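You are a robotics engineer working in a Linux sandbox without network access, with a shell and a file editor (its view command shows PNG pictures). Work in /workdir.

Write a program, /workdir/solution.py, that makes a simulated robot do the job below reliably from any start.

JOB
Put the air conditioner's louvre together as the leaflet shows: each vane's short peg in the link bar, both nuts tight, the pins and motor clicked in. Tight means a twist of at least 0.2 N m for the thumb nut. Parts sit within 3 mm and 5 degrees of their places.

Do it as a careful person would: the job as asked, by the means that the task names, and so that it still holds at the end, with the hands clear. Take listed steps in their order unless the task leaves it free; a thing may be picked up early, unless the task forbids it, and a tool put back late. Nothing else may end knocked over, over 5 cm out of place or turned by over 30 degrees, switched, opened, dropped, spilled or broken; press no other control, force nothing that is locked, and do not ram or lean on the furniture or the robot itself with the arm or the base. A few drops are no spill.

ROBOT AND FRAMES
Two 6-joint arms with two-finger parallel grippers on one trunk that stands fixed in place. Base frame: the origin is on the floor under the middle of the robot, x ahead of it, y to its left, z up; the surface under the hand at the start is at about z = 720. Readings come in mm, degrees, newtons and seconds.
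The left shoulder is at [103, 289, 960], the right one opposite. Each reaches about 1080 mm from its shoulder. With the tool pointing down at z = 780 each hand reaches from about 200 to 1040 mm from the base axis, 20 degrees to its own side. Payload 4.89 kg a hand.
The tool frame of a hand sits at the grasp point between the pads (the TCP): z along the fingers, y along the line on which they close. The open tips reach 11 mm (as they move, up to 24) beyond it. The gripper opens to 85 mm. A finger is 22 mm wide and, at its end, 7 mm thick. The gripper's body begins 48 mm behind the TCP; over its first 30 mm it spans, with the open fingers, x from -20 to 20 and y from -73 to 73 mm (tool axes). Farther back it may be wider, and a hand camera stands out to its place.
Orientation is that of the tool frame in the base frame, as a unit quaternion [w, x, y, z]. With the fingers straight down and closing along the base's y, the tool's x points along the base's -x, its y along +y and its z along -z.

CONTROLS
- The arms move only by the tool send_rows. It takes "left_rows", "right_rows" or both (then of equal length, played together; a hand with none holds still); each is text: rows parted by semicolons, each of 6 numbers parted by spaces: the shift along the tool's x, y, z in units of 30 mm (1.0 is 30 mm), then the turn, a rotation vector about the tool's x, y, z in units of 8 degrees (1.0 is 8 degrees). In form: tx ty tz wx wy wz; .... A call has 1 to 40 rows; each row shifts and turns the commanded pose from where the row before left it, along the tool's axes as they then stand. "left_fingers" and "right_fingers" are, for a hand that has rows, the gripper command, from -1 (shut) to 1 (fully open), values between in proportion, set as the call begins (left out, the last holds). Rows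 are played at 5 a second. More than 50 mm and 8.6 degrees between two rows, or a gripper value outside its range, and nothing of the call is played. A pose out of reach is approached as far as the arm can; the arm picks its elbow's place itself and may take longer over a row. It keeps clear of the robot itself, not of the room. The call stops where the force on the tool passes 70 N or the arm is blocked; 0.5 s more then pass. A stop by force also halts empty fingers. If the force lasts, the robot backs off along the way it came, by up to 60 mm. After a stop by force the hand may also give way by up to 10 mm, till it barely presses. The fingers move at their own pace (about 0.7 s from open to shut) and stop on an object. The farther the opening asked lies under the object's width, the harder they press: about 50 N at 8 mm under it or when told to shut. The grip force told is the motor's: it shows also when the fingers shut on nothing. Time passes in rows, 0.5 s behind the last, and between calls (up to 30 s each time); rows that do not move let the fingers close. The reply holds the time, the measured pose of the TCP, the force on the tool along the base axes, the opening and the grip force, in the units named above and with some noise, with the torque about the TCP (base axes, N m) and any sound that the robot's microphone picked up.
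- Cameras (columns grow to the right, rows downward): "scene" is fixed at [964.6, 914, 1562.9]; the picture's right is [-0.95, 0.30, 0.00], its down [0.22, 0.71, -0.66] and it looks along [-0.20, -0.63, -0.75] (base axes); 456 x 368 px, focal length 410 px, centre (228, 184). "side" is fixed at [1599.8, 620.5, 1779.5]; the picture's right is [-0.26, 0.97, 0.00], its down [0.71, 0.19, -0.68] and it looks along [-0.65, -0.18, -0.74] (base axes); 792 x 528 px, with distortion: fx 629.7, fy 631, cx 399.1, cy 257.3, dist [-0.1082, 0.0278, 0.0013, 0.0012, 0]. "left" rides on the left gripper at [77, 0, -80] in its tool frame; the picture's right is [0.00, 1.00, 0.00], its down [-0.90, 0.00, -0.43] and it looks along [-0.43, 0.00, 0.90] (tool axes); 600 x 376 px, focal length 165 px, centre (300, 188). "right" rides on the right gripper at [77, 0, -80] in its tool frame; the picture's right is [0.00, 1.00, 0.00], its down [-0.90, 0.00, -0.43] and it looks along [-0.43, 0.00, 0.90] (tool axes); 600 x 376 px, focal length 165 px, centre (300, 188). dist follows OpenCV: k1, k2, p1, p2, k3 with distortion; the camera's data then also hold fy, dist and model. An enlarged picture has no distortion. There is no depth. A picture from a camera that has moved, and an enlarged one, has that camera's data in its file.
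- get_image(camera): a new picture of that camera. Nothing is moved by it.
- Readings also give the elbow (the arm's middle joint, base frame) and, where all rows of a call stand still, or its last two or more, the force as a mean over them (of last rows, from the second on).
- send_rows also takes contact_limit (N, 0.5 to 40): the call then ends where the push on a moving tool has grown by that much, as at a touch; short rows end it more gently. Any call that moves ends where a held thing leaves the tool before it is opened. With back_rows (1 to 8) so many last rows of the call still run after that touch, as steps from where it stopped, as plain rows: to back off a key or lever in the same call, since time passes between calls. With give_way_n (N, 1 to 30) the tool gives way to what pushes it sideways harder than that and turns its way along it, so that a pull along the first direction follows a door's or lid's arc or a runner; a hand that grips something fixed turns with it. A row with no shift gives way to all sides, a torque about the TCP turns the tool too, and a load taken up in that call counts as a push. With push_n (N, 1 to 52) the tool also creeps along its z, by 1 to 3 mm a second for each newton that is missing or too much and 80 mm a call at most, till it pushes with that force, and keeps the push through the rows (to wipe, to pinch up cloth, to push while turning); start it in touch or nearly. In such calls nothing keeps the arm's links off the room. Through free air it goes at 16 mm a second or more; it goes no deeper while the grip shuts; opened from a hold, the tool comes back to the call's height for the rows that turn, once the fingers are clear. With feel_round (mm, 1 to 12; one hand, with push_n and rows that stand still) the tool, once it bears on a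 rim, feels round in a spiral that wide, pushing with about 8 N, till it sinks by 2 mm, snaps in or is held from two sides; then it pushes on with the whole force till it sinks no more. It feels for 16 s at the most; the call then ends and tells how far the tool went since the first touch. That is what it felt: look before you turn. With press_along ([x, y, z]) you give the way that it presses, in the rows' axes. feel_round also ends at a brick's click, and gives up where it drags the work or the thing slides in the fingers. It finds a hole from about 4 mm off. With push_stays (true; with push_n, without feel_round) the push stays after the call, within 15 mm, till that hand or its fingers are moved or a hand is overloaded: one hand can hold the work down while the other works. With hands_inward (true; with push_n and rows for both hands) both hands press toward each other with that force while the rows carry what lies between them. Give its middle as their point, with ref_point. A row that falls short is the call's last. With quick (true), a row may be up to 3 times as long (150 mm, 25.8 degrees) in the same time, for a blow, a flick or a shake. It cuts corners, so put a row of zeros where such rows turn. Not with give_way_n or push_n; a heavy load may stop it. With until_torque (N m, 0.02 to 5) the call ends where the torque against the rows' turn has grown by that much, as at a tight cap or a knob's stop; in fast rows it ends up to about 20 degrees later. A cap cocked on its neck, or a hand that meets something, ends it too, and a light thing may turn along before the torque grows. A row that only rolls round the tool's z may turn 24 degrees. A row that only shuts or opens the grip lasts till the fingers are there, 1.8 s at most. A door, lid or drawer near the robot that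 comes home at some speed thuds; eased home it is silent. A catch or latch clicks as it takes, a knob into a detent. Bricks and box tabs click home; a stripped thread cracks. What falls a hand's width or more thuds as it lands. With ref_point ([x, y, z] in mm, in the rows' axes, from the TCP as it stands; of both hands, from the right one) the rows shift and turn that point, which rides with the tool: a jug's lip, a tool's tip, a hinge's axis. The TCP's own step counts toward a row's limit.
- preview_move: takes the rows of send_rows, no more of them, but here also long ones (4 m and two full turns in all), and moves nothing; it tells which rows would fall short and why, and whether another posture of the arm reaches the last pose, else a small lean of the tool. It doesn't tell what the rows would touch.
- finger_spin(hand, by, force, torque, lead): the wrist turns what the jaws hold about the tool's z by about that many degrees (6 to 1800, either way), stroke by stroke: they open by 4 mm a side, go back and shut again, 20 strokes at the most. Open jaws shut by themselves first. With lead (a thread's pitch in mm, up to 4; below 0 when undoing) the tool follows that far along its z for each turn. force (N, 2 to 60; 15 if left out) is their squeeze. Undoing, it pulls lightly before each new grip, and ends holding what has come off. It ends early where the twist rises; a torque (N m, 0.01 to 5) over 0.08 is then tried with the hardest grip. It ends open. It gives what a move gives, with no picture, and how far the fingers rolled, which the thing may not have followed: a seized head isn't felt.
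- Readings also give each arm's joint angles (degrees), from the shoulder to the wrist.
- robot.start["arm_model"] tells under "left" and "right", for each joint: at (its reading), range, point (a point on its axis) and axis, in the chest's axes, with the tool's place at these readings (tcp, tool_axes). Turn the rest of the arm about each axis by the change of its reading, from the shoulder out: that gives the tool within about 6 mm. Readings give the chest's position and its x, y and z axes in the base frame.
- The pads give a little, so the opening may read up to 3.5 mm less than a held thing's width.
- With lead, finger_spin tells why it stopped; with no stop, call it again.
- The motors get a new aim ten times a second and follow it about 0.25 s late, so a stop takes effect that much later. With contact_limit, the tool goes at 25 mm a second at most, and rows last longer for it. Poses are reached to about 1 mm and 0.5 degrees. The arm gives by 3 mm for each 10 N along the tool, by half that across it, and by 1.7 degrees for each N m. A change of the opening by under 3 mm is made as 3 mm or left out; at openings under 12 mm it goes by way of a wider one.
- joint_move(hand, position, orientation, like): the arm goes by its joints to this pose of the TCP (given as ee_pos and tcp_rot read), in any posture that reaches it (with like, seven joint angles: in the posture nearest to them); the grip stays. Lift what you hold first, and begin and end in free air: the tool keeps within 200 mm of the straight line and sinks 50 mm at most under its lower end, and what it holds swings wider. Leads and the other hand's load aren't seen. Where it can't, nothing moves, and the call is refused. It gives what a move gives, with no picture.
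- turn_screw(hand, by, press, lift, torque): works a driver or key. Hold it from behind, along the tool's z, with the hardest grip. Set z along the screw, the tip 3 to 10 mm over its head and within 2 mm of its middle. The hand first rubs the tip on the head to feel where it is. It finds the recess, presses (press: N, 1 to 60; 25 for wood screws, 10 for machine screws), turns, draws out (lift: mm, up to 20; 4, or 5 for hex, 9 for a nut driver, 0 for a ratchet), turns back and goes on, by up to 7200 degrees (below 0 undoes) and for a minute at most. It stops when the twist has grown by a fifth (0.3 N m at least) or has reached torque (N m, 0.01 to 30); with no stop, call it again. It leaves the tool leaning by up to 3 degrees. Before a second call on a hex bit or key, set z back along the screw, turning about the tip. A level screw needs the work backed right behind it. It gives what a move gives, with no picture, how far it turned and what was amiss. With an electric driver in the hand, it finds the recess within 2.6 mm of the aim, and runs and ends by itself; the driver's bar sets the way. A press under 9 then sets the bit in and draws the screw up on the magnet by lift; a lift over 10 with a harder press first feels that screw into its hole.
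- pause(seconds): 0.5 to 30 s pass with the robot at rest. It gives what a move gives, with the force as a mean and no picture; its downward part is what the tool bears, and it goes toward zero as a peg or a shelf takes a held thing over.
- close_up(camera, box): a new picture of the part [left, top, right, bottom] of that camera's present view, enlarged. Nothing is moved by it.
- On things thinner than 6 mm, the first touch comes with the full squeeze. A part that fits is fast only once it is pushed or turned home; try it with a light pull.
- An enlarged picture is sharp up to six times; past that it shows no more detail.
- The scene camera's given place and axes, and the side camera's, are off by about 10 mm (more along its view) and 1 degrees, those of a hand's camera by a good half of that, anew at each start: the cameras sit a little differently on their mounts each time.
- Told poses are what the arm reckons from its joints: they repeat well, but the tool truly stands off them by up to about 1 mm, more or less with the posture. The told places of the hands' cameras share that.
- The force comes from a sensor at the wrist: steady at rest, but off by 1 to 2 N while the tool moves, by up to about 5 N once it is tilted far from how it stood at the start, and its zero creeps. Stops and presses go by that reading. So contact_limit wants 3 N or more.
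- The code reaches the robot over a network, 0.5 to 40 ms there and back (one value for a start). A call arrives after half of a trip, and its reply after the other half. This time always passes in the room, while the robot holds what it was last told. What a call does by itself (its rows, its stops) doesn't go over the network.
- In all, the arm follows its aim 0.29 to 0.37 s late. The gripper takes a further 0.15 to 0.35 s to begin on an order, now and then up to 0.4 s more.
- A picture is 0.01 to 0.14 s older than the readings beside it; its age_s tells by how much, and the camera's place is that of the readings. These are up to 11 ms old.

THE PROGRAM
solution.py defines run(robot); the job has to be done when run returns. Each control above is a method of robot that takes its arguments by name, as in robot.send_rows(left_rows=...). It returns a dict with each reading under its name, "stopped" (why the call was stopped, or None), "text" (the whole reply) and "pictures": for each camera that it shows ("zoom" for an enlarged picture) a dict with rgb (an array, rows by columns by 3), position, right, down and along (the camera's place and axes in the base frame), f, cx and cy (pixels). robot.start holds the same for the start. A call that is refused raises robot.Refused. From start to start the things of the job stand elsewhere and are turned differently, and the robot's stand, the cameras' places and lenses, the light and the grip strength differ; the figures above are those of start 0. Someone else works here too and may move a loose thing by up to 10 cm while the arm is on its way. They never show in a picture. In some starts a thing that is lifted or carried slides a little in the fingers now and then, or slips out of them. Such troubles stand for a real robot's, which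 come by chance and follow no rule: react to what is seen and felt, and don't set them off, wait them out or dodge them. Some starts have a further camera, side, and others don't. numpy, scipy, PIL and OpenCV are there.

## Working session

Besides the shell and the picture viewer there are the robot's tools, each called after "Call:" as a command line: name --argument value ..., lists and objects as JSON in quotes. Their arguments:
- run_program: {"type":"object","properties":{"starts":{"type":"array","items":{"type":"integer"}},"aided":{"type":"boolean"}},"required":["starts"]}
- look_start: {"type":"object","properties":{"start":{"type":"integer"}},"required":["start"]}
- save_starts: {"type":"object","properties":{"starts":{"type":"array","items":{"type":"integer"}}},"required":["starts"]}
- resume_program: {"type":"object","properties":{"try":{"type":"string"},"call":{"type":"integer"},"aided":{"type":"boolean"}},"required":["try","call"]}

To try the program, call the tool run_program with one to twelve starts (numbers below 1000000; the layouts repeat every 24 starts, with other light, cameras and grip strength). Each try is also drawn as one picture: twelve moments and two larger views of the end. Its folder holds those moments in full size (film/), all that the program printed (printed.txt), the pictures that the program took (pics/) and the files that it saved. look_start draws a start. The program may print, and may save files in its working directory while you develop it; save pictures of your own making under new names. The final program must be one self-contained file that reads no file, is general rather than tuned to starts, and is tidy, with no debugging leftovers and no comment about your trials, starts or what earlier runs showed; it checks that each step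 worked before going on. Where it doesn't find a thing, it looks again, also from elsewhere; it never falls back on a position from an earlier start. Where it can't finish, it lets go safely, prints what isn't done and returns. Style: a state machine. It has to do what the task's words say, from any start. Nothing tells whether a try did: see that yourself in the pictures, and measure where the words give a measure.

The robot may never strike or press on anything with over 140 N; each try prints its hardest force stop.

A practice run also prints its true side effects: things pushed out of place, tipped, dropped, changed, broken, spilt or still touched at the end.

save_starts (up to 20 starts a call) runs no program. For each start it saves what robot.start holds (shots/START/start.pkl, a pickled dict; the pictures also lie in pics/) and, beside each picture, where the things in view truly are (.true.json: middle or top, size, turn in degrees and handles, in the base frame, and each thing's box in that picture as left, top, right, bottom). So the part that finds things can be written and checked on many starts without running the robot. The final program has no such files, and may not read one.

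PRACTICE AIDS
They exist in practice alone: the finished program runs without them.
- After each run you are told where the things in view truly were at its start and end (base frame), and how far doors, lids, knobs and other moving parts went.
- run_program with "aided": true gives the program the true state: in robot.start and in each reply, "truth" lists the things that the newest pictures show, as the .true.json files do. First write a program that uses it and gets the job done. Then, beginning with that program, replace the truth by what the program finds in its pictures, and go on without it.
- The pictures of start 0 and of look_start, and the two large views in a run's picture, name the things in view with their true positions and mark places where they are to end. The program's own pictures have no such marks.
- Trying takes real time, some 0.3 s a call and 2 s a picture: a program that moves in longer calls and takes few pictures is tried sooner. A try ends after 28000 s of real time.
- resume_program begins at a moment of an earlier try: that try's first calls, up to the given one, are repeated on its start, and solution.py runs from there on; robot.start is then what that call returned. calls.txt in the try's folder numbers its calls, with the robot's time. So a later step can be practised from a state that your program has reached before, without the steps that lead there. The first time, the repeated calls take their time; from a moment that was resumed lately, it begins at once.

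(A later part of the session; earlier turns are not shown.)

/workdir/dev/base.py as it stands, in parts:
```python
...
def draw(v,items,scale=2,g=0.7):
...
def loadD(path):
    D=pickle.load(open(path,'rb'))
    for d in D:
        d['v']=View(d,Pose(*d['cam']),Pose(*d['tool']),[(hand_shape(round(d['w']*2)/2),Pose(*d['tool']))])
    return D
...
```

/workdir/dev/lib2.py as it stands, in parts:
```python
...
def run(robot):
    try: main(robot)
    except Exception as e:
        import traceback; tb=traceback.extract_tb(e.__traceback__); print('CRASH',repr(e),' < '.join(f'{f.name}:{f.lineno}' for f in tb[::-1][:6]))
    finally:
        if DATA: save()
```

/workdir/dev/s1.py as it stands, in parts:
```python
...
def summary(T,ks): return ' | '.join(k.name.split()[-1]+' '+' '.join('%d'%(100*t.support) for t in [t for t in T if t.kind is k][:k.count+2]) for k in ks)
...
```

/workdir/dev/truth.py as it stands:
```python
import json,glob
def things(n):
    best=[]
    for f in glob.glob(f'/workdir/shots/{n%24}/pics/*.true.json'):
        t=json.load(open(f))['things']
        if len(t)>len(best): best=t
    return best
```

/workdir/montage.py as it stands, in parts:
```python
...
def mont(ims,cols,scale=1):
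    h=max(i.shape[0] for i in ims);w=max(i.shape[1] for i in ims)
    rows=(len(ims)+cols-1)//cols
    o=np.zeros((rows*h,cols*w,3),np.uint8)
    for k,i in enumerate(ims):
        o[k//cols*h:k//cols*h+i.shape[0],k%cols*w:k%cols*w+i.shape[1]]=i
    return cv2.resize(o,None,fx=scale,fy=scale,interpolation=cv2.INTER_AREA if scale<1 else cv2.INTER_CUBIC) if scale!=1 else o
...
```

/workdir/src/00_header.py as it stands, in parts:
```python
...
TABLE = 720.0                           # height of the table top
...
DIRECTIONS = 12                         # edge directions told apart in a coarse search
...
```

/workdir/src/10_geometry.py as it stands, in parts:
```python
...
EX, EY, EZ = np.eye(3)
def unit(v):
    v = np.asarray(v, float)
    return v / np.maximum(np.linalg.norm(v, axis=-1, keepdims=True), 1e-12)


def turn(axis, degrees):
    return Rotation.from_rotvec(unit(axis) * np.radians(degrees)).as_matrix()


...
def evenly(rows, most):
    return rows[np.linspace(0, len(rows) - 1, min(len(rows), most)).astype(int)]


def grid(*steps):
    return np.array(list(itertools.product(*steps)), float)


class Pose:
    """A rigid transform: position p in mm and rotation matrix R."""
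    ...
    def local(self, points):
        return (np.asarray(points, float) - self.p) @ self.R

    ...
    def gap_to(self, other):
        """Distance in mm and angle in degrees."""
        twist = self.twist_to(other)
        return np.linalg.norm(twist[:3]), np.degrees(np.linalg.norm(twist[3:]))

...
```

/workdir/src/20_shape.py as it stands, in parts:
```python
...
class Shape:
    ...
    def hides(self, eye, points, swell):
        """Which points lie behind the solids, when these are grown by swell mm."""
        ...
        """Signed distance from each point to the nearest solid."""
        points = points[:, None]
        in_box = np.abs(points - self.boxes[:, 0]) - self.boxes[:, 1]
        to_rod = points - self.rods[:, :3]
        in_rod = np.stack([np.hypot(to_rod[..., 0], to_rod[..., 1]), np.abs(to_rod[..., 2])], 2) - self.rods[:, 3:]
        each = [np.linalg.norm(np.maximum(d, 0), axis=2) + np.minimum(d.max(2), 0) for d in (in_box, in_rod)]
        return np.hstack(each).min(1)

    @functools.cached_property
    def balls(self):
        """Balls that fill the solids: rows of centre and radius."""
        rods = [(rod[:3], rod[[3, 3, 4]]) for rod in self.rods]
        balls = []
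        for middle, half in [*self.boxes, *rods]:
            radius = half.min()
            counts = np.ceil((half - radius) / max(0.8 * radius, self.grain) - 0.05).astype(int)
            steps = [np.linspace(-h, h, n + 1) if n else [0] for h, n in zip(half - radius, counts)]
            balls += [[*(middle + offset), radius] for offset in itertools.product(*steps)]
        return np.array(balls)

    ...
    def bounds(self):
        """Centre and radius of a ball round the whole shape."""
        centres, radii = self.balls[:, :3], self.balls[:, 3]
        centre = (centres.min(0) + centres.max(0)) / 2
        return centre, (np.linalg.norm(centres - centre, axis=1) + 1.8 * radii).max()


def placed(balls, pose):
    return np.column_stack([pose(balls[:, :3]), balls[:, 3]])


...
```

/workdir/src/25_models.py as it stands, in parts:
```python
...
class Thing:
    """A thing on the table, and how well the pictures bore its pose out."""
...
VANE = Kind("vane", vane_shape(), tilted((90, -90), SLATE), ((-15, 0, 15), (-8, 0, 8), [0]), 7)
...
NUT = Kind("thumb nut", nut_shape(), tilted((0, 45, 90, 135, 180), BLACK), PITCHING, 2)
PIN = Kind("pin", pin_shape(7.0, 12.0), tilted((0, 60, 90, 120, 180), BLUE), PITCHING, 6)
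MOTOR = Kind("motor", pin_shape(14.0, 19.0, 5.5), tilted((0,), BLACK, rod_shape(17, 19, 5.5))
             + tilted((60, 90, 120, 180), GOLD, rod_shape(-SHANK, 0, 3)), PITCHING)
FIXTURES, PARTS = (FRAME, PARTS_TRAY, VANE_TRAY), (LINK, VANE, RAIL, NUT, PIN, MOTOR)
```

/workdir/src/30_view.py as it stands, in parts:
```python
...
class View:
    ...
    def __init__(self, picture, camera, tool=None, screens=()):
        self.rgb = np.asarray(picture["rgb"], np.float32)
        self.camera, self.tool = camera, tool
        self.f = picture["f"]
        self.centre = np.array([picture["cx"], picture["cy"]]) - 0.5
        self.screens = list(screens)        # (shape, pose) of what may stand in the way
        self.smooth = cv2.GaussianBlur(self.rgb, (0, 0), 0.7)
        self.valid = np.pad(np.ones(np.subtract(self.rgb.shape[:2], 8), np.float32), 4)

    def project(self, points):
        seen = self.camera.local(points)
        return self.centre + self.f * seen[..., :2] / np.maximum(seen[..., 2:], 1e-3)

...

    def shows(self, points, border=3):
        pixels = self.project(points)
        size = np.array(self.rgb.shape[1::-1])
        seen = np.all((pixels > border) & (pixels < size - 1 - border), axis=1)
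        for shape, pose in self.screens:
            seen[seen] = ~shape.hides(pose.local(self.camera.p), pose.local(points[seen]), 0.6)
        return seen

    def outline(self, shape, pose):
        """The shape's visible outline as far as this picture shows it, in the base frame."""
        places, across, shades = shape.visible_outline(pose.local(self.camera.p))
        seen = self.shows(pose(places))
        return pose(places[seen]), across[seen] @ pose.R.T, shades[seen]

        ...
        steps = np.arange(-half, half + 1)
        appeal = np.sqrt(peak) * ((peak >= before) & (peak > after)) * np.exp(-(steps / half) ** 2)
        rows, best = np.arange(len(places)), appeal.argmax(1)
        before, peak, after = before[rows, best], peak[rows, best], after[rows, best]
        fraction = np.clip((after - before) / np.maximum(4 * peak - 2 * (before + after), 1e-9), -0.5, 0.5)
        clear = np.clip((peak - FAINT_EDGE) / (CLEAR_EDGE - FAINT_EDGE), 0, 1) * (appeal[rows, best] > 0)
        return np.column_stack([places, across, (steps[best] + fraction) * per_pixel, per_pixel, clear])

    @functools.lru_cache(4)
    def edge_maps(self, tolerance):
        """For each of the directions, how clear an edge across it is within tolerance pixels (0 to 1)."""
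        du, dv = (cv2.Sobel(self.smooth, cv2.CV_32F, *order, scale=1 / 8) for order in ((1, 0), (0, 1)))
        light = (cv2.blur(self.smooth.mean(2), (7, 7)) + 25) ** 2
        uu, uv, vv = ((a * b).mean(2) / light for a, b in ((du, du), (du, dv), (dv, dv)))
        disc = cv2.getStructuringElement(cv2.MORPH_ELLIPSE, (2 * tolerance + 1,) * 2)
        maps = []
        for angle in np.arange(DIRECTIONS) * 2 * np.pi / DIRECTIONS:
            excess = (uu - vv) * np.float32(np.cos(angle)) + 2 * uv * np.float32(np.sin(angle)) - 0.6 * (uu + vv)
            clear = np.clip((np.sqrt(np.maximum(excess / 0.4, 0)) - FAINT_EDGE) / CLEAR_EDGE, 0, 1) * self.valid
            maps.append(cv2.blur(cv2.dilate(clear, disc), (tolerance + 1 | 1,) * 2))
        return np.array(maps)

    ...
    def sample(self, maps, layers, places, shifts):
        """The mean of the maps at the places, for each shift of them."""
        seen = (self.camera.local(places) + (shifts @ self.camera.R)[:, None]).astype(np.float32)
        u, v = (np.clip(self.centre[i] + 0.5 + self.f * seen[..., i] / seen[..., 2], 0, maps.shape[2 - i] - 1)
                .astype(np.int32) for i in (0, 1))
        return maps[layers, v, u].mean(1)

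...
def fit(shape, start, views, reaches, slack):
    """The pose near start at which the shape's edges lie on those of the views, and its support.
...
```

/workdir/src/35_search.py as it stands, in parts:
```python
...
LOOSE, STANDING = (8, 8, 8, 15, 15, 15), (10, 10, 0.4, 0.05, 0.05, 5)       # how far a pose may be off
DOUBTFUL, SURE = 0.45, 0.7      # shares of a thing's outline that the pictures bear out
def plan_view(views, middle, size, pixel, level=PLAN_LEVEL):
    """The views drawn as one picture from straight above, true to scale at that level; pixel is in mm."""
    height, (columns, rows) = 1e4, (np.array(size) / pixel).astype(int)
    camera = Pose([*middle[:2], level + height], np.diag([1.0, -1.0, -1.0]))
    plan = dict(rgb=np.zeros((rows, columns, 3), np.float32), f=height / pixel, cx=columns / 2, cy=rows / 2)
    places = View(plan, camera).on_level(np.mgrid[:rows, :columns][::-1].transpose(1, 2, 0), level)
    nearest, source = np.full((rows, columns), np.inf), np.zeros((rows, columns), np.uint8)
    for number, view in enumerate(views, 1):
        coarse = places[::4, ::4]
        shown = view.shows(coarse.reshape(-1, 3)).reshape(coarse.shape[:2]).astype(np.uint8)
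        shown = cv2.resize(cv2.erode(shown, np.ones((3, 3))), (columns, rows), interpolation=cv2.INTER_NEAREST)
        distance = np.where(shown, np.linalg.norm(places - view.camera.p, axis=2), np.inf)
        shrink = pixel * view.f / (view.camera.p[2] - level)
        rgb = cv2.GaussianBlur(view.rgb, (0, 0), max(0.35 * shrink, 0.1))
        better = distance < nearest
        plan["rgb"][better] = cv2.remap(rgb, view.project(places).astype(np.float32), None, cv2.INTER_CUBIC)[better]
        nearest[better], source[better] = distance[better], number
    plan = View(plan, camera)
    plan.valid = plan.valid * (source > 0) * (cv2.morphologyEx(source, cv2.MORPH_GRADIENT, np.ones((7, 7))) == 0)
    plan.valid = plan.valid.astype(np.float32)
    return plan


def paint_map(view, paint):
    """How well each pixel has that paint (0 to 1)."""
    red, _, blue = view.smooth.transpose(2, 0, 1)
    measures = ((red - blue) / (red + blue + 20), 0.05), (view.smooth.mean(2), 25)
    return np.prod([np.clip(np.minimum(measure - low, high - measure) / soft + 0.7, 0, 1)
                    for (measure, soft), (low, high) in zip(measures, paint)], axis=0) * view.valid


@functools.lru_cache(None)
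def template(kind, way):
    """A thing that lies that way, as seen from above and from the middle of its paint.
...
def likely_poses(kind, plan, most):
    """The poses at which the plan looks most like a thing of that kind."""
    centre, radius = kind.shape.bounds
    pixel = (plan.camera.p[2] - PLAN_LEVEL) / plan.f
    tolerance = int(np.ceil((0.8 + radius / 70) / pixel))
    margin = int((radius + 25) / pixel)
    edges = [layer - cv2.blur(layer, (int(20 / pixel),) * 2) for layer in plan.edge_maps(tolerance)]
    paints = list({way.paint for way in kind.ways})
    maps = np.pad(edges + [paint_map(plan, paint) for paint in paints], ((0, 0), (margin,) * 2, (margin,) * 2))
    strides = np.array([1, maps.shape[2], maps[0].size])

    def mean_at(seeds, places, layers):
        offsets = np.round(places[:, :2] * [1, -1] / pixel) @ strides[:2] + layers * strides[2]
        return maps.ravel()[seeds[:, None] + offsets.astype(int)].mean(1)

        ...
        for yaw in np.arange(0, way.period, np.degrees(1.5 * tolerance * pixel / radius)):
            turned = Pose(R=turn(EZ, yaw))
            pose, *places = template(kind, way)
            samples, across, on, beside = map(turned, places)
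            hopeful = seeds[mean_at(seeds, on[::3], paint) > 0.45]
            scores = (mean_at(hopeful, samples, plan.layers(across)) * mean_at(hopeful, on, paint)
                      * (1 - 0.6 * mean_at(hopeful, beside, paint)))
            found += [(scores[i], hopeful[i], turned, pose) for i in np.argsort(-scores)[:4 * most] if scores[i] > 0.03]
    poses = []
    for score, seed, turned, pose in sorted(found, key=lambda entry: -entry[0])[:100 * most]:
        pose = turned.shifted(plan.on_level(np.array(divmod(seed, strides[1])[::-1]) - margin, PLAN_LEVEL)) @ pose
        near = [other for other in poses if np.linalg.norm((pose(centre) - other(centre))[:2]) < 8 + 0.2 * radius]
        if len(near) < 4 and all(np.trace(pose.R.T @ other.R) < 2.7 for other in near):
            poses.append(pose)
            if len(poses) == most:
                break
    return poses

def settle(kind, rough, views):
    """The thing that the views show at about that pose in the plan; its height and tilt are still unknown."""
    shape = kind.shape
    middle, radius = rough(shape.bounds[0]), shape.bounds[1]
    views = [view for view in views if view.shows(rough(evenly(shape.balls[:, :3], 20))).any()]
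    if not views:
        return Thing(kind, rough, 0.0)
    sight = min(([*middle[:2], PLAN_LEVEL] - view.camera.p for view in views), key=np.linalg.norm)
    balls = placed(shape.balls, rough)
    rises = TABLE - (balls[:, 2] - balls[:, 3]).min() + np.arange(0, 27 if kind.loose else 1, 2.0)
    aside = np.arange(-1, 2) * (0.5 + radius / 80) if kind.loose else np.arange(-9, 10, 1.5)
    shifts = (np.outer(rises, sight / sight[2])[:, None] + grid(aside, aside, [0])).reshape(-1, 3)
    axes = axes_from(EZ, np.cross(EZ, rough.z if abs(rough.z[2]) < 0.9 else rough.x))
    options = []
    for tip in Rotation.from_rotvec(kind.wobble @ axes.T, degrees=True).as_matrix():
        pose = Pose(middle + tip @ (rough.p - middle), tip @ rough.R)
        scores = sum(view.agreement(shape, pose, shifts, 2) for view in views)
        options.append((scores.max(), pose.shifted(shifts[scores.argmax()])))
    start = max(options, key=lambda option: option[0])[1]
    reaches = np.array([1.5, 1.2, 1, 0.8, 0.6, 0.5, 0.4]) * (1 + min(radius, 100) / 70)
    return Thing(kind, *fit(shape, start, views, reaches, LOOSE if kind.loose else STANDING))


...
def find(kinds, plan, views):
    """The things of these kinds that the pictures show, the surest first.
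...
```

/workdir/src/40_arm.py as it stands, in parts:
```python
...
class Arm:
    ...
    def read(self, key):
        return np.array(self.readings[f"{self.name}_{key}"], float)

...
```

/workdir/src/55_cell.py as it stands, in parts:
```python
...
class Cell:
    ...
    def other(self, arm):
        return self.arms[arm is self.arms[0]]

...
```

View /workdir/v/b.png

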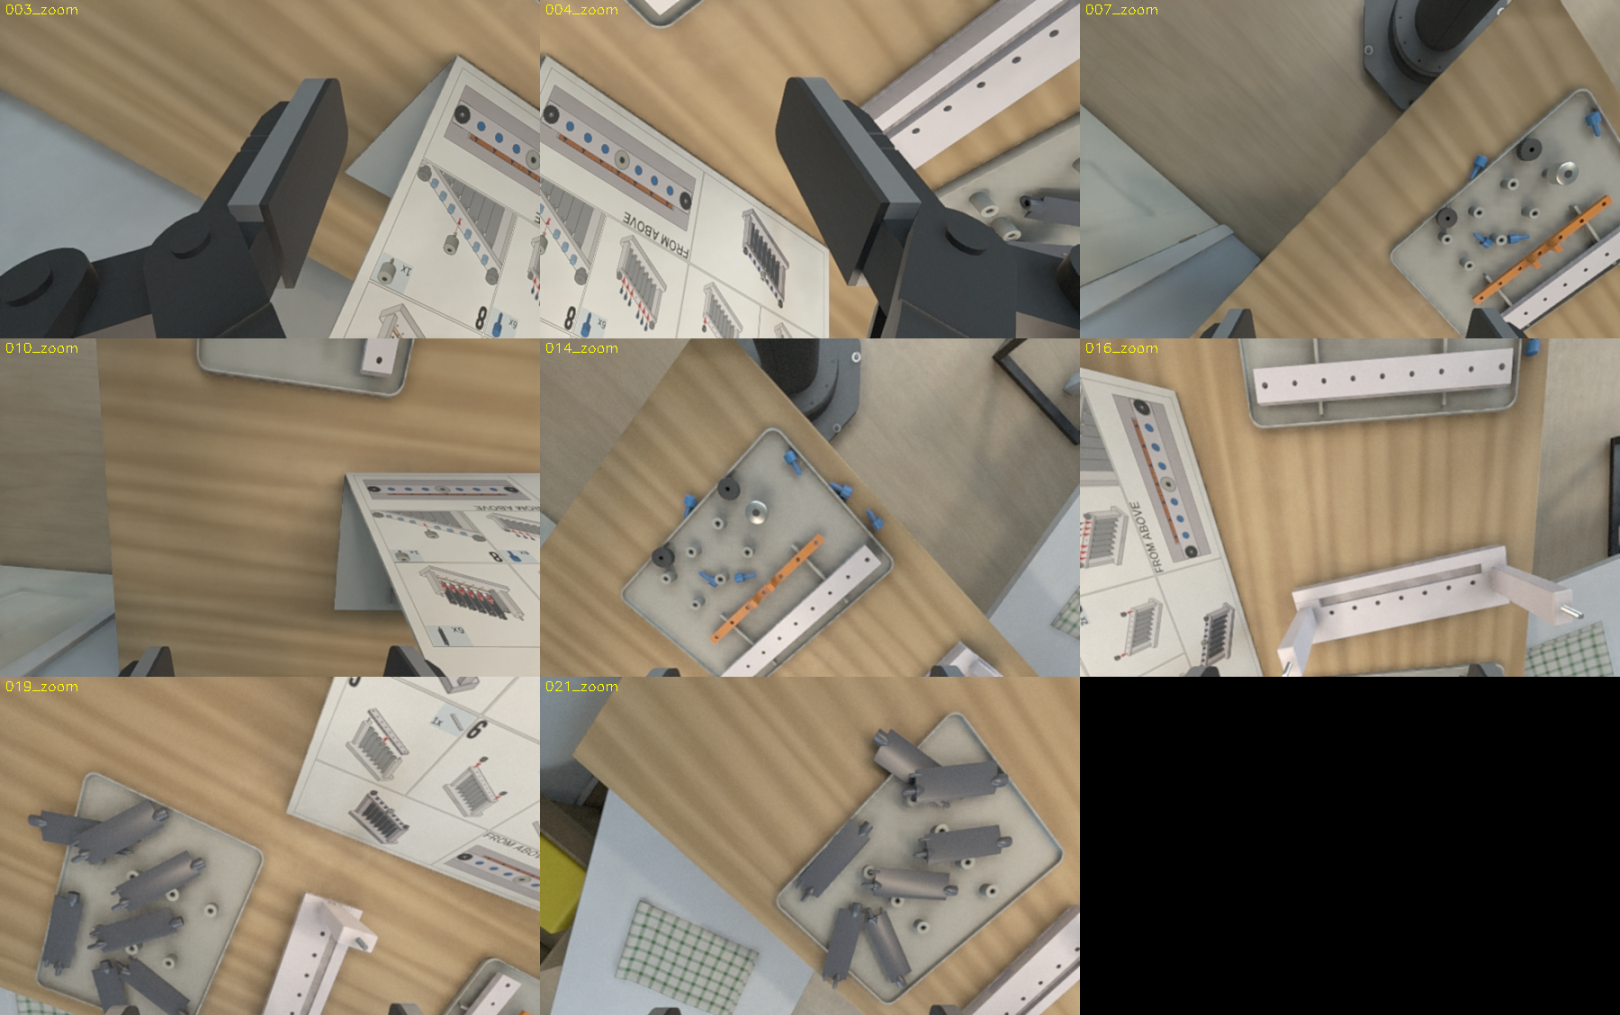

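View /workdir/v/a.png

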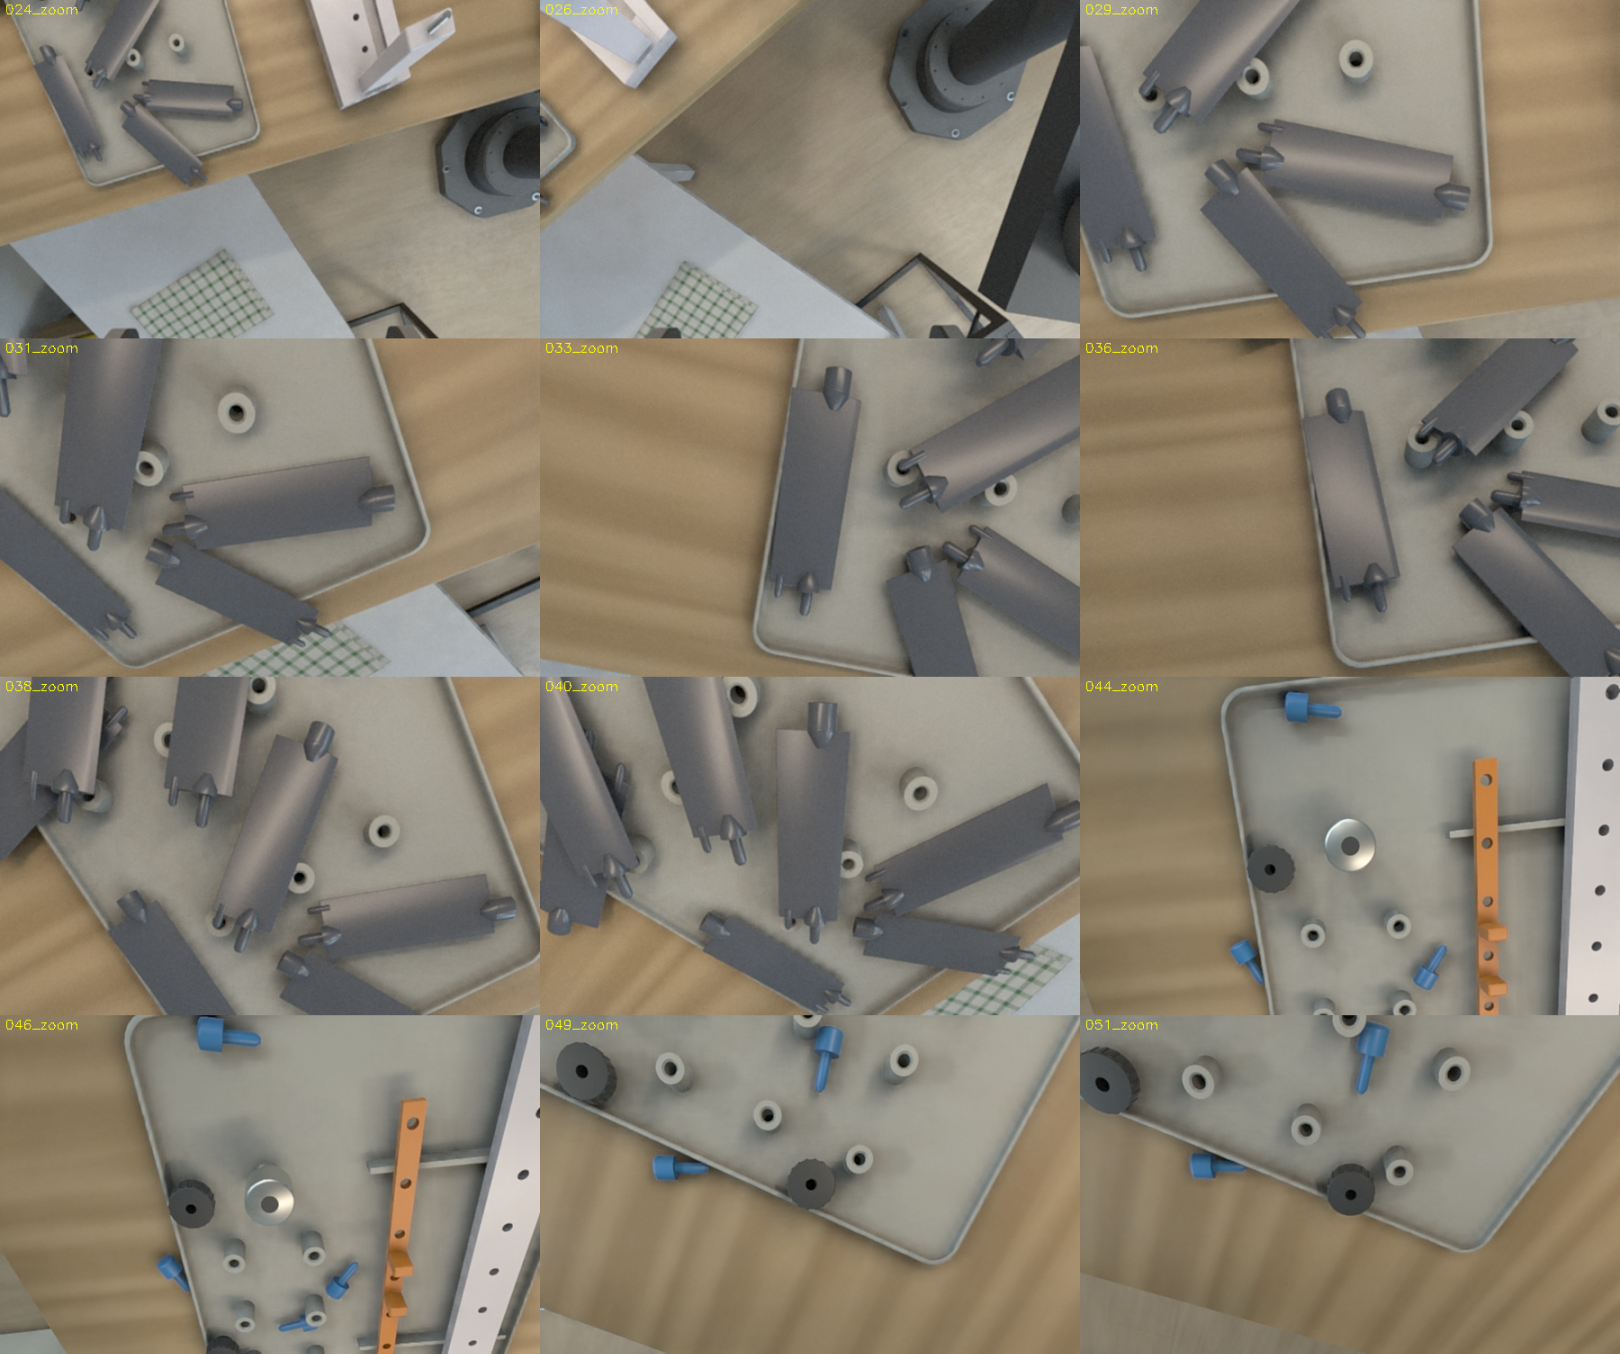

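```bash
cd /workdir && python3 - <<'E'
import re
p='src/30_view.py'; s=open(p).read()
s=s.replace('''        self.rgb = np.asarray(picture["rgb"], np.float32)
        self.camera, self.tool = camera, tool''','''        self.rgb = picture["rgb"]
        self.camera, self.tool = camera, tool''')
s=s.replace('''        self.smooth = cv2.GaussianBlur(self.rgb, (0, 0), 0.7)
        self.valid = np.pad(np.ones(np.subtract(self.rgb.shape[:2], 8), np.float32), 4)
''','''        self.smooth = cv2.GaussianBlur(np.float32(self.rgb), (0, 0), 0.7)
        self.valid = np.pad(np.ones(np.subtract(self.rgb.shape[:2], 8), bool), 4)
        self.maps = {}
''')
s=s.replace('''    def shows(self, points, border=3):
        pixels = self.project(points)
        size = np.array(self.rgb.shape[1::-1])
        seen = np.all((pixels > border) & (pixels < size - 1 - border), axis=1)
        for shape, pose in self.screens:
            seen[seen] = ~shape.hides(pose.local(self.camera.p), pose.local(points[seen]), 0.6)
        return seen
''','''    def shows(self, points, owner=(None, None)):
        """Which points are in the picture and not screened; the body that owns them does not count as a screen."""
        pixels = self.project(points)
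        seen = np.all((pixels > 3) & (pixels < np.subtract(self.rgb.shape[1::-1], 4)), axis=1)
        rays = unit(points - self.camera.p)
        for shape, pose in self.screens:
            centre, radius = shape.bounds
            centre = pose(centre) - self.camera.p
            behind = seen & (centre @ centre - np.maximum(rays @ centre, 0) ** 2 < radius ** 2)
            if behind.any() and not (shape is owner[0] and np.linalg.norm(pose.p - owner[1].p) < 15):
                seen[behind] = ~shape.hides(pose.local(self.camera.p), pose.local(points[behind]), 0.6)
        return seen
''')
s=s.replace("seen = self.shows(pose(places))","seen = self.shows(pose(places), (shape, pose))")
s=s.replace('''    @functools.lru_cache(4)
    def edge_maps(self, tolerance):
        """For each of the directions, how clear an edge across it is within tolerance pixels (0 to 1)."""
''','''    def edge_maps(self, tolerance):
        """For each of the directions, how clear an edge across it is within tolerance pixels (0 to 255)."""
        if tolerance in self.maps:
            return self.maps[tolerance]
''')
s=s.replace('''            maps.append(cv2.blur(cv2.dilate(clear, disc), (tolerance + 1 | 1,) * 2))
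        return np.array(maps)''','''            maps.append(cv2.blur(cv2.dilate(np.uint8(255 * clear), disc), (tolerance + 1 | 1,) * 2))
        return self.maps.setdefault(tolerance, np.array(maps))''')
s=s.replace("return maps[layers, v, u].mean(1)","return maps[layers, v, u].mean(1) / 255")
open(p,'w').write(s)
p='src/35_search.py'; s=open(p).read()
s=s.replace('''    plan.valid = plan.valid * (source > 0) * (cv2.morphologyEx(source, cv2.MORPH_GRADIENT, np.ones((7, 7))) == 0)
    plan.valid = plan.valid.astype(np.float32)
''','''    plan.valid &= (source > 0) & (cv2.morphologyEx(source, cv2.MORPH_GRADIENT, np.ones((7, 7))) == 0)
''')
s=s.replace("rgb=np.zeros((rows, columns, 3), np.float32)","rgb=np.zeros((rows, columns, 3), np.uint8)")
s=s.replace("edges = [layer - cv2.blur(layer, (int(20 / pixel),) * 2) for layer in plan.edge_maps(tolerance)]","edges = [(np.float32(layer) - cv2.blur(layer, (int(20 / pixel),) * 2)) / 255 for layer in plan.edge_maps(tolerance)]")
open(p,'w').write(s)
E
cat > dev/s2.py <<'E'
exec(open('/workdir/dev/s1.py').read().split("if __name__")[0])
import cProfile,pstats
D=loadD('/workdir/runs/012_start36/data.pkl')
V=[d['v'] for d in D if d['tag']=='s']
def sv():
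    fx=find(dict.fromkeys(FIXTURES,4),plan_view(V,[720,130],[1000,1250],2.5),V)
    plan=plan_view(V,[720,130],[1000,1250],1.5); P=find({k:4*k.count+4 for k in PARTS},plan,V)
    print(summary(fx+P,FIXTURES+PARTS))
cProfile.run('sv()','/tmp/p'); pstats.Stats('/tmp/p').sort_stats('cumtime').print_stats(16)
E
python3 dev/s2.py | cut -c1-150
```

```text
frame 91 | tray 73 | tray 55 | bar 89 | vane 79 79 74 73 71 66 58 | rail 97 57 | nut 93 88 | pin 96 95 91 87 82 65 56 55 | motor 82 47
Thu Dec 31 00:12:36 2026    /tmp/p

         2687092 function calls (2687071 primitive calls) in 22.990 seconds

   Ordered by: cumulative time
   List reduced from 259 to 16 due to restriction <16>

   ncalls  tottime  percall  cumtime  percall filename:lineno(function)
        1    0.000    0.000   22.990   22.990 {built-in method builtins.exec}
        1    0.000    0.000   22.990   22.990 <string>:1(<module>)
        1    0.000    0.000   22.990   22.990 /workdir/dev/s2.py:5(sv)
        2    0.010    0.005   21.882   10.941 /workdir/src/35_search.py:125(find)
        9    0.377    0.042   14.261    1.585 /workdir/src/35_search.py:57(likely_poses)
     6908    9.004    0.001   11.966    0.002 /workdir/src/35_search.py:68(mean_at)
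      105    0.024    0.000    7.579    0.072 /workdir/src/35_search.py:95(settle)
   149338    5.026    0.000    5.026    0.000 {method 'reduce' of 'numpy.ufunc' objects}
     4059    0.081    0.000    4.357    0.001 /workdir/src/30_view.py:43(outline)
      105    0.019    0.000    4.321    0.041 /workdir/src/30_view.py:144(fit)
     2328    0.174    0.000    3.786    0.002 /workdir/src/30_view.py:64(match)
    13772    0.030    0.000    3.457    0.000 {method 'mean' of 'numpy.ndarray' objects}
     2889    0.027    0.000    3.370    0.001 {built-in method builtins.sum}
     2322    0.006    0.000    3.071    0.001 /workdir/src/35_search.py:111(<genexpr>)
     1731    0.012    0.000    3.065    0.002 /workdir/src/30_view.py:110(agreement)
```

```bash
cd /workdir && python3 - <<'E'
p='src/35_search.py'; s=open(p).read()
a=s.index("    edges = [(np.float32"); b=s.index("    poses = []\n    for score")
s=s[:a]+'''    edges = [np.int16(layer) - cv2.blur(layer, (int(20 / pixel),) * 2) for layer in plan.edge_maps(tolerance)]
    paints = list({way.paint for way in kind.ways})
    maps = np.pad(edges + [np.int16(255 * paint_map(plan.smooth, paint) * plan.valid) for paint in paints],
                  ((0, 0), (margin,) * 2, (margin,) * 2))
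    strides = np.array([1, maps.shape[2], maps[0].size])

    def mean_at(seeds, places, layers):
        offsets = np.round(places[:, :2] * [1, -1] / pixel) @ strides[:2] + layers * strides[2]
        return maps.take(offsets.astype(int)[:, None] + seeds).sum(0, dtype=np.int16) / (255 * len(places))

    found = []
    for way in kind.ways:
        paint = DIRECTIONS + paints.index(way.paint)
        seeds = np.argwhere(cv2.blur(maps[paint], (3, 3))[::tolerance, ::tolerance] > 100) @ strides[1::-1] * tolerance
        for yaw in np.arange(0, way.period, np.degrees(1.5 * tolerance * pixel / radius)):
            turned = Pose(R=turn(EZ, yaw))
            pose, *places = template(kind, way)
            samples, across, on, beside = map(turned, places)
            layers = plan.layers(across)
            hopeful = seeds[mean_at(seeds, on[::3], paint) > 0.45]
            hopeful = hopeful[mean_at(hopeful, samples[::7], layers[::7]) > 0.05]
            scores = (mean_at(hopeful, samples, layers) * mean_at(hopeful, on, paint)
                      * (1 - 0.6 * mean_at(hopeful, beside, paint)))
            found += [(scores[i], hopeful[i], turned, pose) for i in np.argsort(-scores)[:4 * most] if scores[i] > 0.03]
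'''+s[b:]
a=s.index("def paint_map"); b=s.index("@functools.lru_cache(None)\ndef template")
s=s[:a]+'''def paint_map(colours, paint):
    """How well each of the colours fits that paint (0 to 1)."""
    red, green, blue = np.moveaxis(colours, -1, 0)
    measures = ((red - blue) / (red + blue + 20), 0.05), ((red + green + blue) / 3, 25)
    return np.prod([np.clip(np.minimum(measure - low, high - measure) / soft + 0.7, 0, 1)
                    for (measure, soft), (low, high) in zip(measures, paint)], axis=0)


'''+s[b:]
open(p,'w').write(s)
E
python3 dev/s2.py | cut -c1-150 | head -22
```

```text
frame 91 | tray 73 | tray 57 | bar 89 | vane 79 79 74 73 71 66 58 | rail 97 57 | nut 93 88 | pin 96 95 91 87 82 65 56 55 | motor 82 47
Thu Dec 31 00:13:04 2026    /tmp/p

         2667903 function calls (2667882 primitive calls) in 11.704 seconds

   Ordered by: cumulative time
   List reduced from 259 to 16 due to restriction <16>

   ncalls  tottime  percall  cumtime  percall filename:lineno(function)
        1    0.000    0.000   11.704   11.704 {built-in method builtins.exec}
        1    0.001    0.001   11.704   11.704 <string>:1(<module>)
        1    0.000    0.000   11.704   11.704 /workdir/dev/s2.py:5(sv)
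        2    0.008    0.004   10.767    5.383 /workdir/src/35_search.py:128(find)
      105    0.025    0.000    6.840    0.065 /workdir/src/35_search.py:98(settle)
      105    0.018    0.000    3.941    0.038 /workdir/src/30_view.py:144(fit)
        9    0.301    0.033    3.887    0.432 /workdir/src/35_search.py:57(likely_poses)
     4076    0.068    0.000    3.877    0.001 /workdir/src/30_view.py:43(outline)
     2336    0.166    0.000    3.433    0.001 /workdir/src/30_view.py:64(match)
     2897    0.025    0.000    3.016    0.001 {built-in method builtins.sum}
     2331    0.005    0.000    2.719    0.001 /workdir/src/35_search.py:114(<genexpr>)
     1740    0.012    0.000    2.714    0.002 /workdir/src/30_view.py:110(agreement)
     8780    1.009    0.000    2.389    0.000 /workdir/src/20_shape.py:89(hides)
```

```bash
cd /workdir && python3 - <<'E'
p='src/35_search.py'; s=open(p).read()
a=s.index("    start = max(options, key=lambda option: option[0])[1]")
s=s[:a]+'''    return refit(kind, max(options, key=lambda option: option[0])[1], views)


def painted(kind, pose, views):
    """How well the views show the thing's paint where it should be (0 to 1)."""
    way = max(kind.ways, key=lambda way: way.rotation[2] @ pose.R[2])
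    places = pose(evenly((way.patch or kind.shape).balls[:, :3], 40))
    pixels = [np.round(view.project(places[view.shows(places, (kind.shape, pose))])).astype(int) for view in views]
    colours = np.vstack([view.smooth[spots[:, 1], spots[:, 0]] for view, spots in zip(views, pixels)])
    return float(np.mean(paint_map(colours, way.paint))) if len(colours) else 0.0


def refit(kind, rough, views):
    """The thing that the views show within a few mm of that pose."""
    reaches = np.array([1.5, 1.2, 1, 0.8, 0.6, 0.5, 0.4]) * (1 + min(kind.shape.bounds[1], 100) / 70)
    pose, edges = fit(kind.shape, rough, views, reaches, LOOSE if kind.loose else STANDING)
    balls = placed(kind.shape.balls, pose)
    on_table = -4 < (balls[:, 2] - balls[:, 3]).min() - TABLE < 45
    return Thing(kind, pose, edges * min(1.0, 0.3 + painted(kind, pose, views)) * on_table)


def overlap(thing, other):
    """The share of the thing that lies in the other one, or over it."""
    shape, pose = other.body
    below = thing.pose(evenly(thing.kind.shape.balls[:, :3], 40)) - 40 * EZ
    return shape.hides(pose.local(below.mean(0) + 1e4 * EZ), pose.local(below), 2.0).mean()


def distinct(guesses):
    """The guesses that are borne out and are not another reading of a surer one; the surest first."""
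    things = []
    for thing in sorted(guesses, key=lambda thing: -thing.support):
        rivals = [other for other in things if 0.4 < other.kind.shape.bounds[1] / thing.kind.shape.bounds[1] < 2.5]
        if thing.support > DOUBTFUL and all(overlap(thing, other) < 0.6 for other in rivals):
            things.append(thing)
    return things


def guesses(kinds, plan, views):
    """What the pictures may show; kinds maps each kind to the number of poses that are tried for it."""
    return [settle(kind, pose, views) for kind, most in kinds.items() for pose in likely_poses(kind, plan, most)]
'''
open(p,'w').write(s)
E
cat > dev/s2.py <<'E'
exec(open('/workdir/dev/s1.py').read().split("if __name__")[0])
D=loadD(sys.argv[1]+'/data.pkl')
V=[d['v'] for d in D if d['tag']=='s']
fx=distinct(guesses(dict.fromkeys(FIXTURES,4),plan_view(V,[720,130],[1000,1250],2.5),V))
plan=plan_view(V,[720,130],[1000,1250],1.5); P=distinct(guesses({k:4*k.count+4 for k in PARTS},plan,V))
print(summary(fx+P,FIXTURES+PARTS))
ims=[]
C=[d for d in D if d['tag'] in 'ab']
for a,b in zip(C[::2],C[1::2]):
    W=[a['v'],b['v']]; t=time.time()
    pl=plan_view(W,a['target'],[280,280],0.8)
    known=[t for t in fx+P if all(v.shows(t.middle[None])[0] for v in W)]
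    G=[refit(t.kind,t.pose,W) for t in known]; t1=time.time()
    print('  known',[(k.kind.name[-4:],round(k.support,2),round(g.support,2),np.round(k.pose.gap_to(g.pose),1).tolist()) for k,g in zip(known,G)])
    N=guesses({k:k.count+3 for k in (VANE,NUT,PIN,MOTOR)},pl,W)
    T=distinct(G+N); print('%.1f %.1f'%(t1-t,time.time()-t1),summary(T,FIXTURES+PARTS))
    ims.append(draw(W[0],[t.body for t in T],1))
cv2.imwrite('v/a.png',mont(ims,3,0.9))
E
python3 dev/s2.py runs/012_start36
```

```text
frame 91 | tray 73 | tray 57 | bar 89 | vane 79 79 74 73 71 66 58 | rail 97 54 | nut 93 88 | pin 96 95 91 87 82 48 | motor 47
  known [('vane', np.float64(0.8), np.float64(0.9), [1.2, 1.9]), ('vane', np.float64(0.8), np.float64(0.87), [5.4, 2.4]), ('vane', np.float64(0.74), np.float64(0.86), [1.4, 6.5]), ('vane', np.float64(0.66), np.float64(0.0), [2.7, 8.9])]
0.2 1.5 frame  | tray  | tray  | bar  | vane 90 87 86 85 | rail  | nut  | pin  | motor 
  known [('tray', np.float64(0.57), np.float64(0.53), [1.0, 0.8]), ('vane', np.float64(0.8), np.float64(0.85), [1.1, 1.0]), ('vane', np.float64(0.8), np.float64(0.92), [2.7, 5.3]), ('vane', np.float64(0.74), np.float64(0.79), [0.4, 8.1]), ('vane', np.float64(0.66), np.float64(0.8), [0.9, 4.9])]
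0.2 1.4 frame  | tray  | tray 53 | bar  | vane 91 84 79 79 | rail  | nut 54 | pin  | motor 
  known [('tray', np.float64(0.57), np.float64(0.56), [1.8, 0.4]), ('vane', np.float64(0.8), np.float64(0.93), [1.4, 1.1]), ('vane', np.float64(0.8), np.float64(0.74), [2.3, 10.1]), ('vane', np.float64(0.74), np.float64(0.88), [0.5, 8.0]), ('vane', np.float64(0.74), np.float64(0.9), [4.0, 0.7]), ('vane', np.float64(0.72), np.float64(0.82), [3.9, 30.8]), ('vane', np.float64(0.58), np.float64(0.64), [1.4, 1.4])]
0.3 1.4 frame  | tray  | tray 56 | bar  | vane 92 90 87 86 82 73 64 | rail  | nut  | pin  | motor 
  known [('tray', np.float64(0.74), np.float64(0.78), [0.4, 0.1]), ('rail', np.float64(0.97), np.float64(1.0), [1.1, 0.2]), ('pin', np.float64(0.95), np.float64(0.84), [1.2, 2.5]), (' bar', np.float64(0.89), np.float64(0.84), [1.1, 0.2]), (' nut', np.float64(0.88), np.float64(0.89), [2.8, 7.0]), ('pin', np.float64(0.87), np.float64(0.98), [1.8, 1.8]), ('pin', np.float64(0.82), np.float64(0.86), [0.9, 4.3]), ('pin', np.float64(0.48), np.float64(0.46), [1.6, 9.2])]
0.3 1.2 frame  | tray 78 | tray  | bar 84 | vane  | rail 100 | nut 92 | pin 97 86 86 | motor 46
  known [(' nut', np.float64(0.93), np.float64(0.95), [2.0, 2.4]), (' nut', np.float64(0.88), np.float64(0.95), [2.8, 6.4]), ('pin', np.float64(0.82), np.float64(0.89), [0.8, 3.5]), ('pin', np.float64(0.48), np.float64(0.15), [3.6, 5.2])]
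0.1 1.2 frame  | tray  | tray  | bar  | vane  | rail  | nut 96 95 | pin 89 85 | motor 
  known [('pin', np.float64(0.96), np.float64(0.96), [3.0, 9.1]), ('pin', np.float64(0.92), np.float64(0.47), [2.7, 12.7])]
0.1 1.1 frame  | tray  | tray  | bar  | vane  | rail  | nut  | pin 96 86 | motor 
  known [('tray', np.float64(0.74), np.float64(0.75), [0.4, 0.3]), ('rail', np.float64(0.97), np.float64(1.0), [2.2, 0.4]), ('pin', np.float64(0.95), np.float64(0.9), [1.4, 1.5]), (' bar', np.float64(0.89), np.float64(0.92), [1.6, 1.8]), (' nut', np.float64(0.88), np.float64(0.96), [3.3, 7.0]), ('pin', np.float64(0.82), np.float64(0.86), [0.6, 4.0]), ('pin', np.float64(0.48), np.float64(0.19), [2.2, 5.7]), ('otor', np.float64(0.48), np.float64(0.32), [1.8, 8.1])]
0.2 1.3 frame  | tray 74 | tray  | bar 92 | vane  | rail 99 | nut 98 96 | pin 89 86 75 | motor 
```

View /workdir/v/a.png

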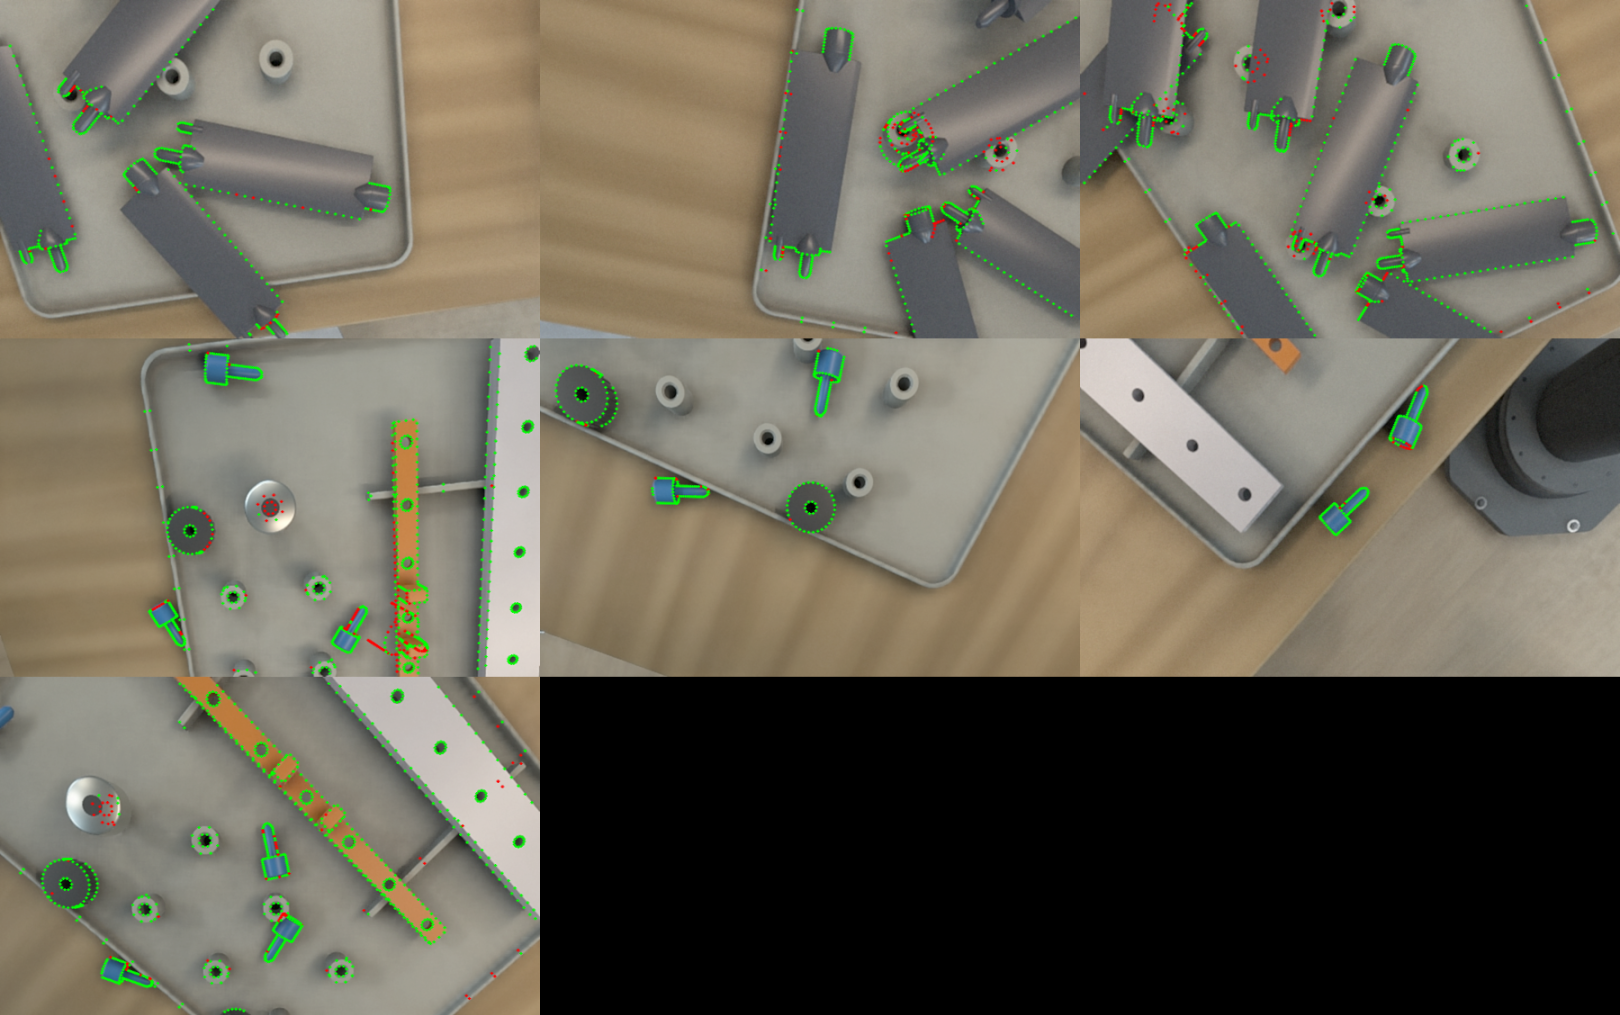

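```bash
cd /workdir && python3 - <<'E'
p='src/20_shape.py'; s=open(p).read()
a=s.index("        rods = [(rod[:3], rod[[3, 3, 4]])"); b=s.index("    @functools.cached_property\n    def bounds")
s=s[:a]+'''        solids = [(*box, np.inf) for box in self.boxes] + [(rod[:3], rod[[3, 3, 4]], rod[3]) for rod in self.rods]
        balls = []
        for middle, half, rim in solids:
            radius = half.min()
            counts = np.ceil((half - radius) / max(0.8 * radius, self.grain) - 0.05).astype(int)
            offsets = grid(*(np.linspace(-h, h, n + 1) if n else [0] for h, n in zip(half - radius, counts)))
            offsets[:, :2] *= np.minimum(1, (rim - radius) / (np.hypot(*offsets[:, :2].T) + 1e-9))[:, None]
            balls += [[*(middle + offset), radius] for offset in offsets]
        return np.array(balls)

'''+s[b:]
s+='''

def height_over_table(balls):
    return (balls[:, 2] - balls[:, 3]).min() - TABLE
'''
open(p,'w').write(s)
p='src/35_search.py'; s=open(p).read()
s=s.replace('''    balls = placed(shape.balls, rough)
    rises = TABLE - (balls[:, 2] - balls[:, 3]).min() + np.arange(0, 27 if kind.loose else 1, 2.0)
''','''    rises = np.arange(0, 27 if kind.loose else 1, 2.0) - height_over_table(placed(shape.balls, rough))
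''')
s=s.replace('''    balls = placed(kind.shape.balls, pose)
    on_table = -4 < (balls[:, 2] - balls[:, 3]).min() - TABLE < 45
''','''    on_table = -6 < height_over_table(placed(kind.shape.balls, pose)) < 45
''')
open(p,'w').write(s)
E
python3 - <<'E'
exec(open('/workdir/dev/base.py').read()); exec(open('/workdir/dev/truth.py').read())
import collections
for nm in ('link bar','top rail','thumb nut','pivot pin','louvre vane'):
    L=[(n,t['tilt'],int(t['centre'][2])) for n in range(24) for t in things(n) if t['name']==nm]
    print(nm,sorted(collections.Counter(int(round(x[1]/10)*10) for x in L).items()))
    if nm in('link bar','top rail'): print([x for x in L if x[1]>1 or x[2] not in (748,741)])
    if nm=='louvre vane': print([x for x in L if abs(x[1]-90)>12 or x[2]>745])
E
```

```text
link bar [(0, 24)]
[(13, 5, 740)]
top rail [(0, 24)]
[]
thumb nut [(0, 32), (10, 13), (20, 2), (90, 1)]
pivot pin [(0, 3), (90, 80), (100, 6), (110, 1), (120, 6)]
louvre vane [(80, 13), (90, 134), (100, 21)]
[(1, 84, 746)]
```

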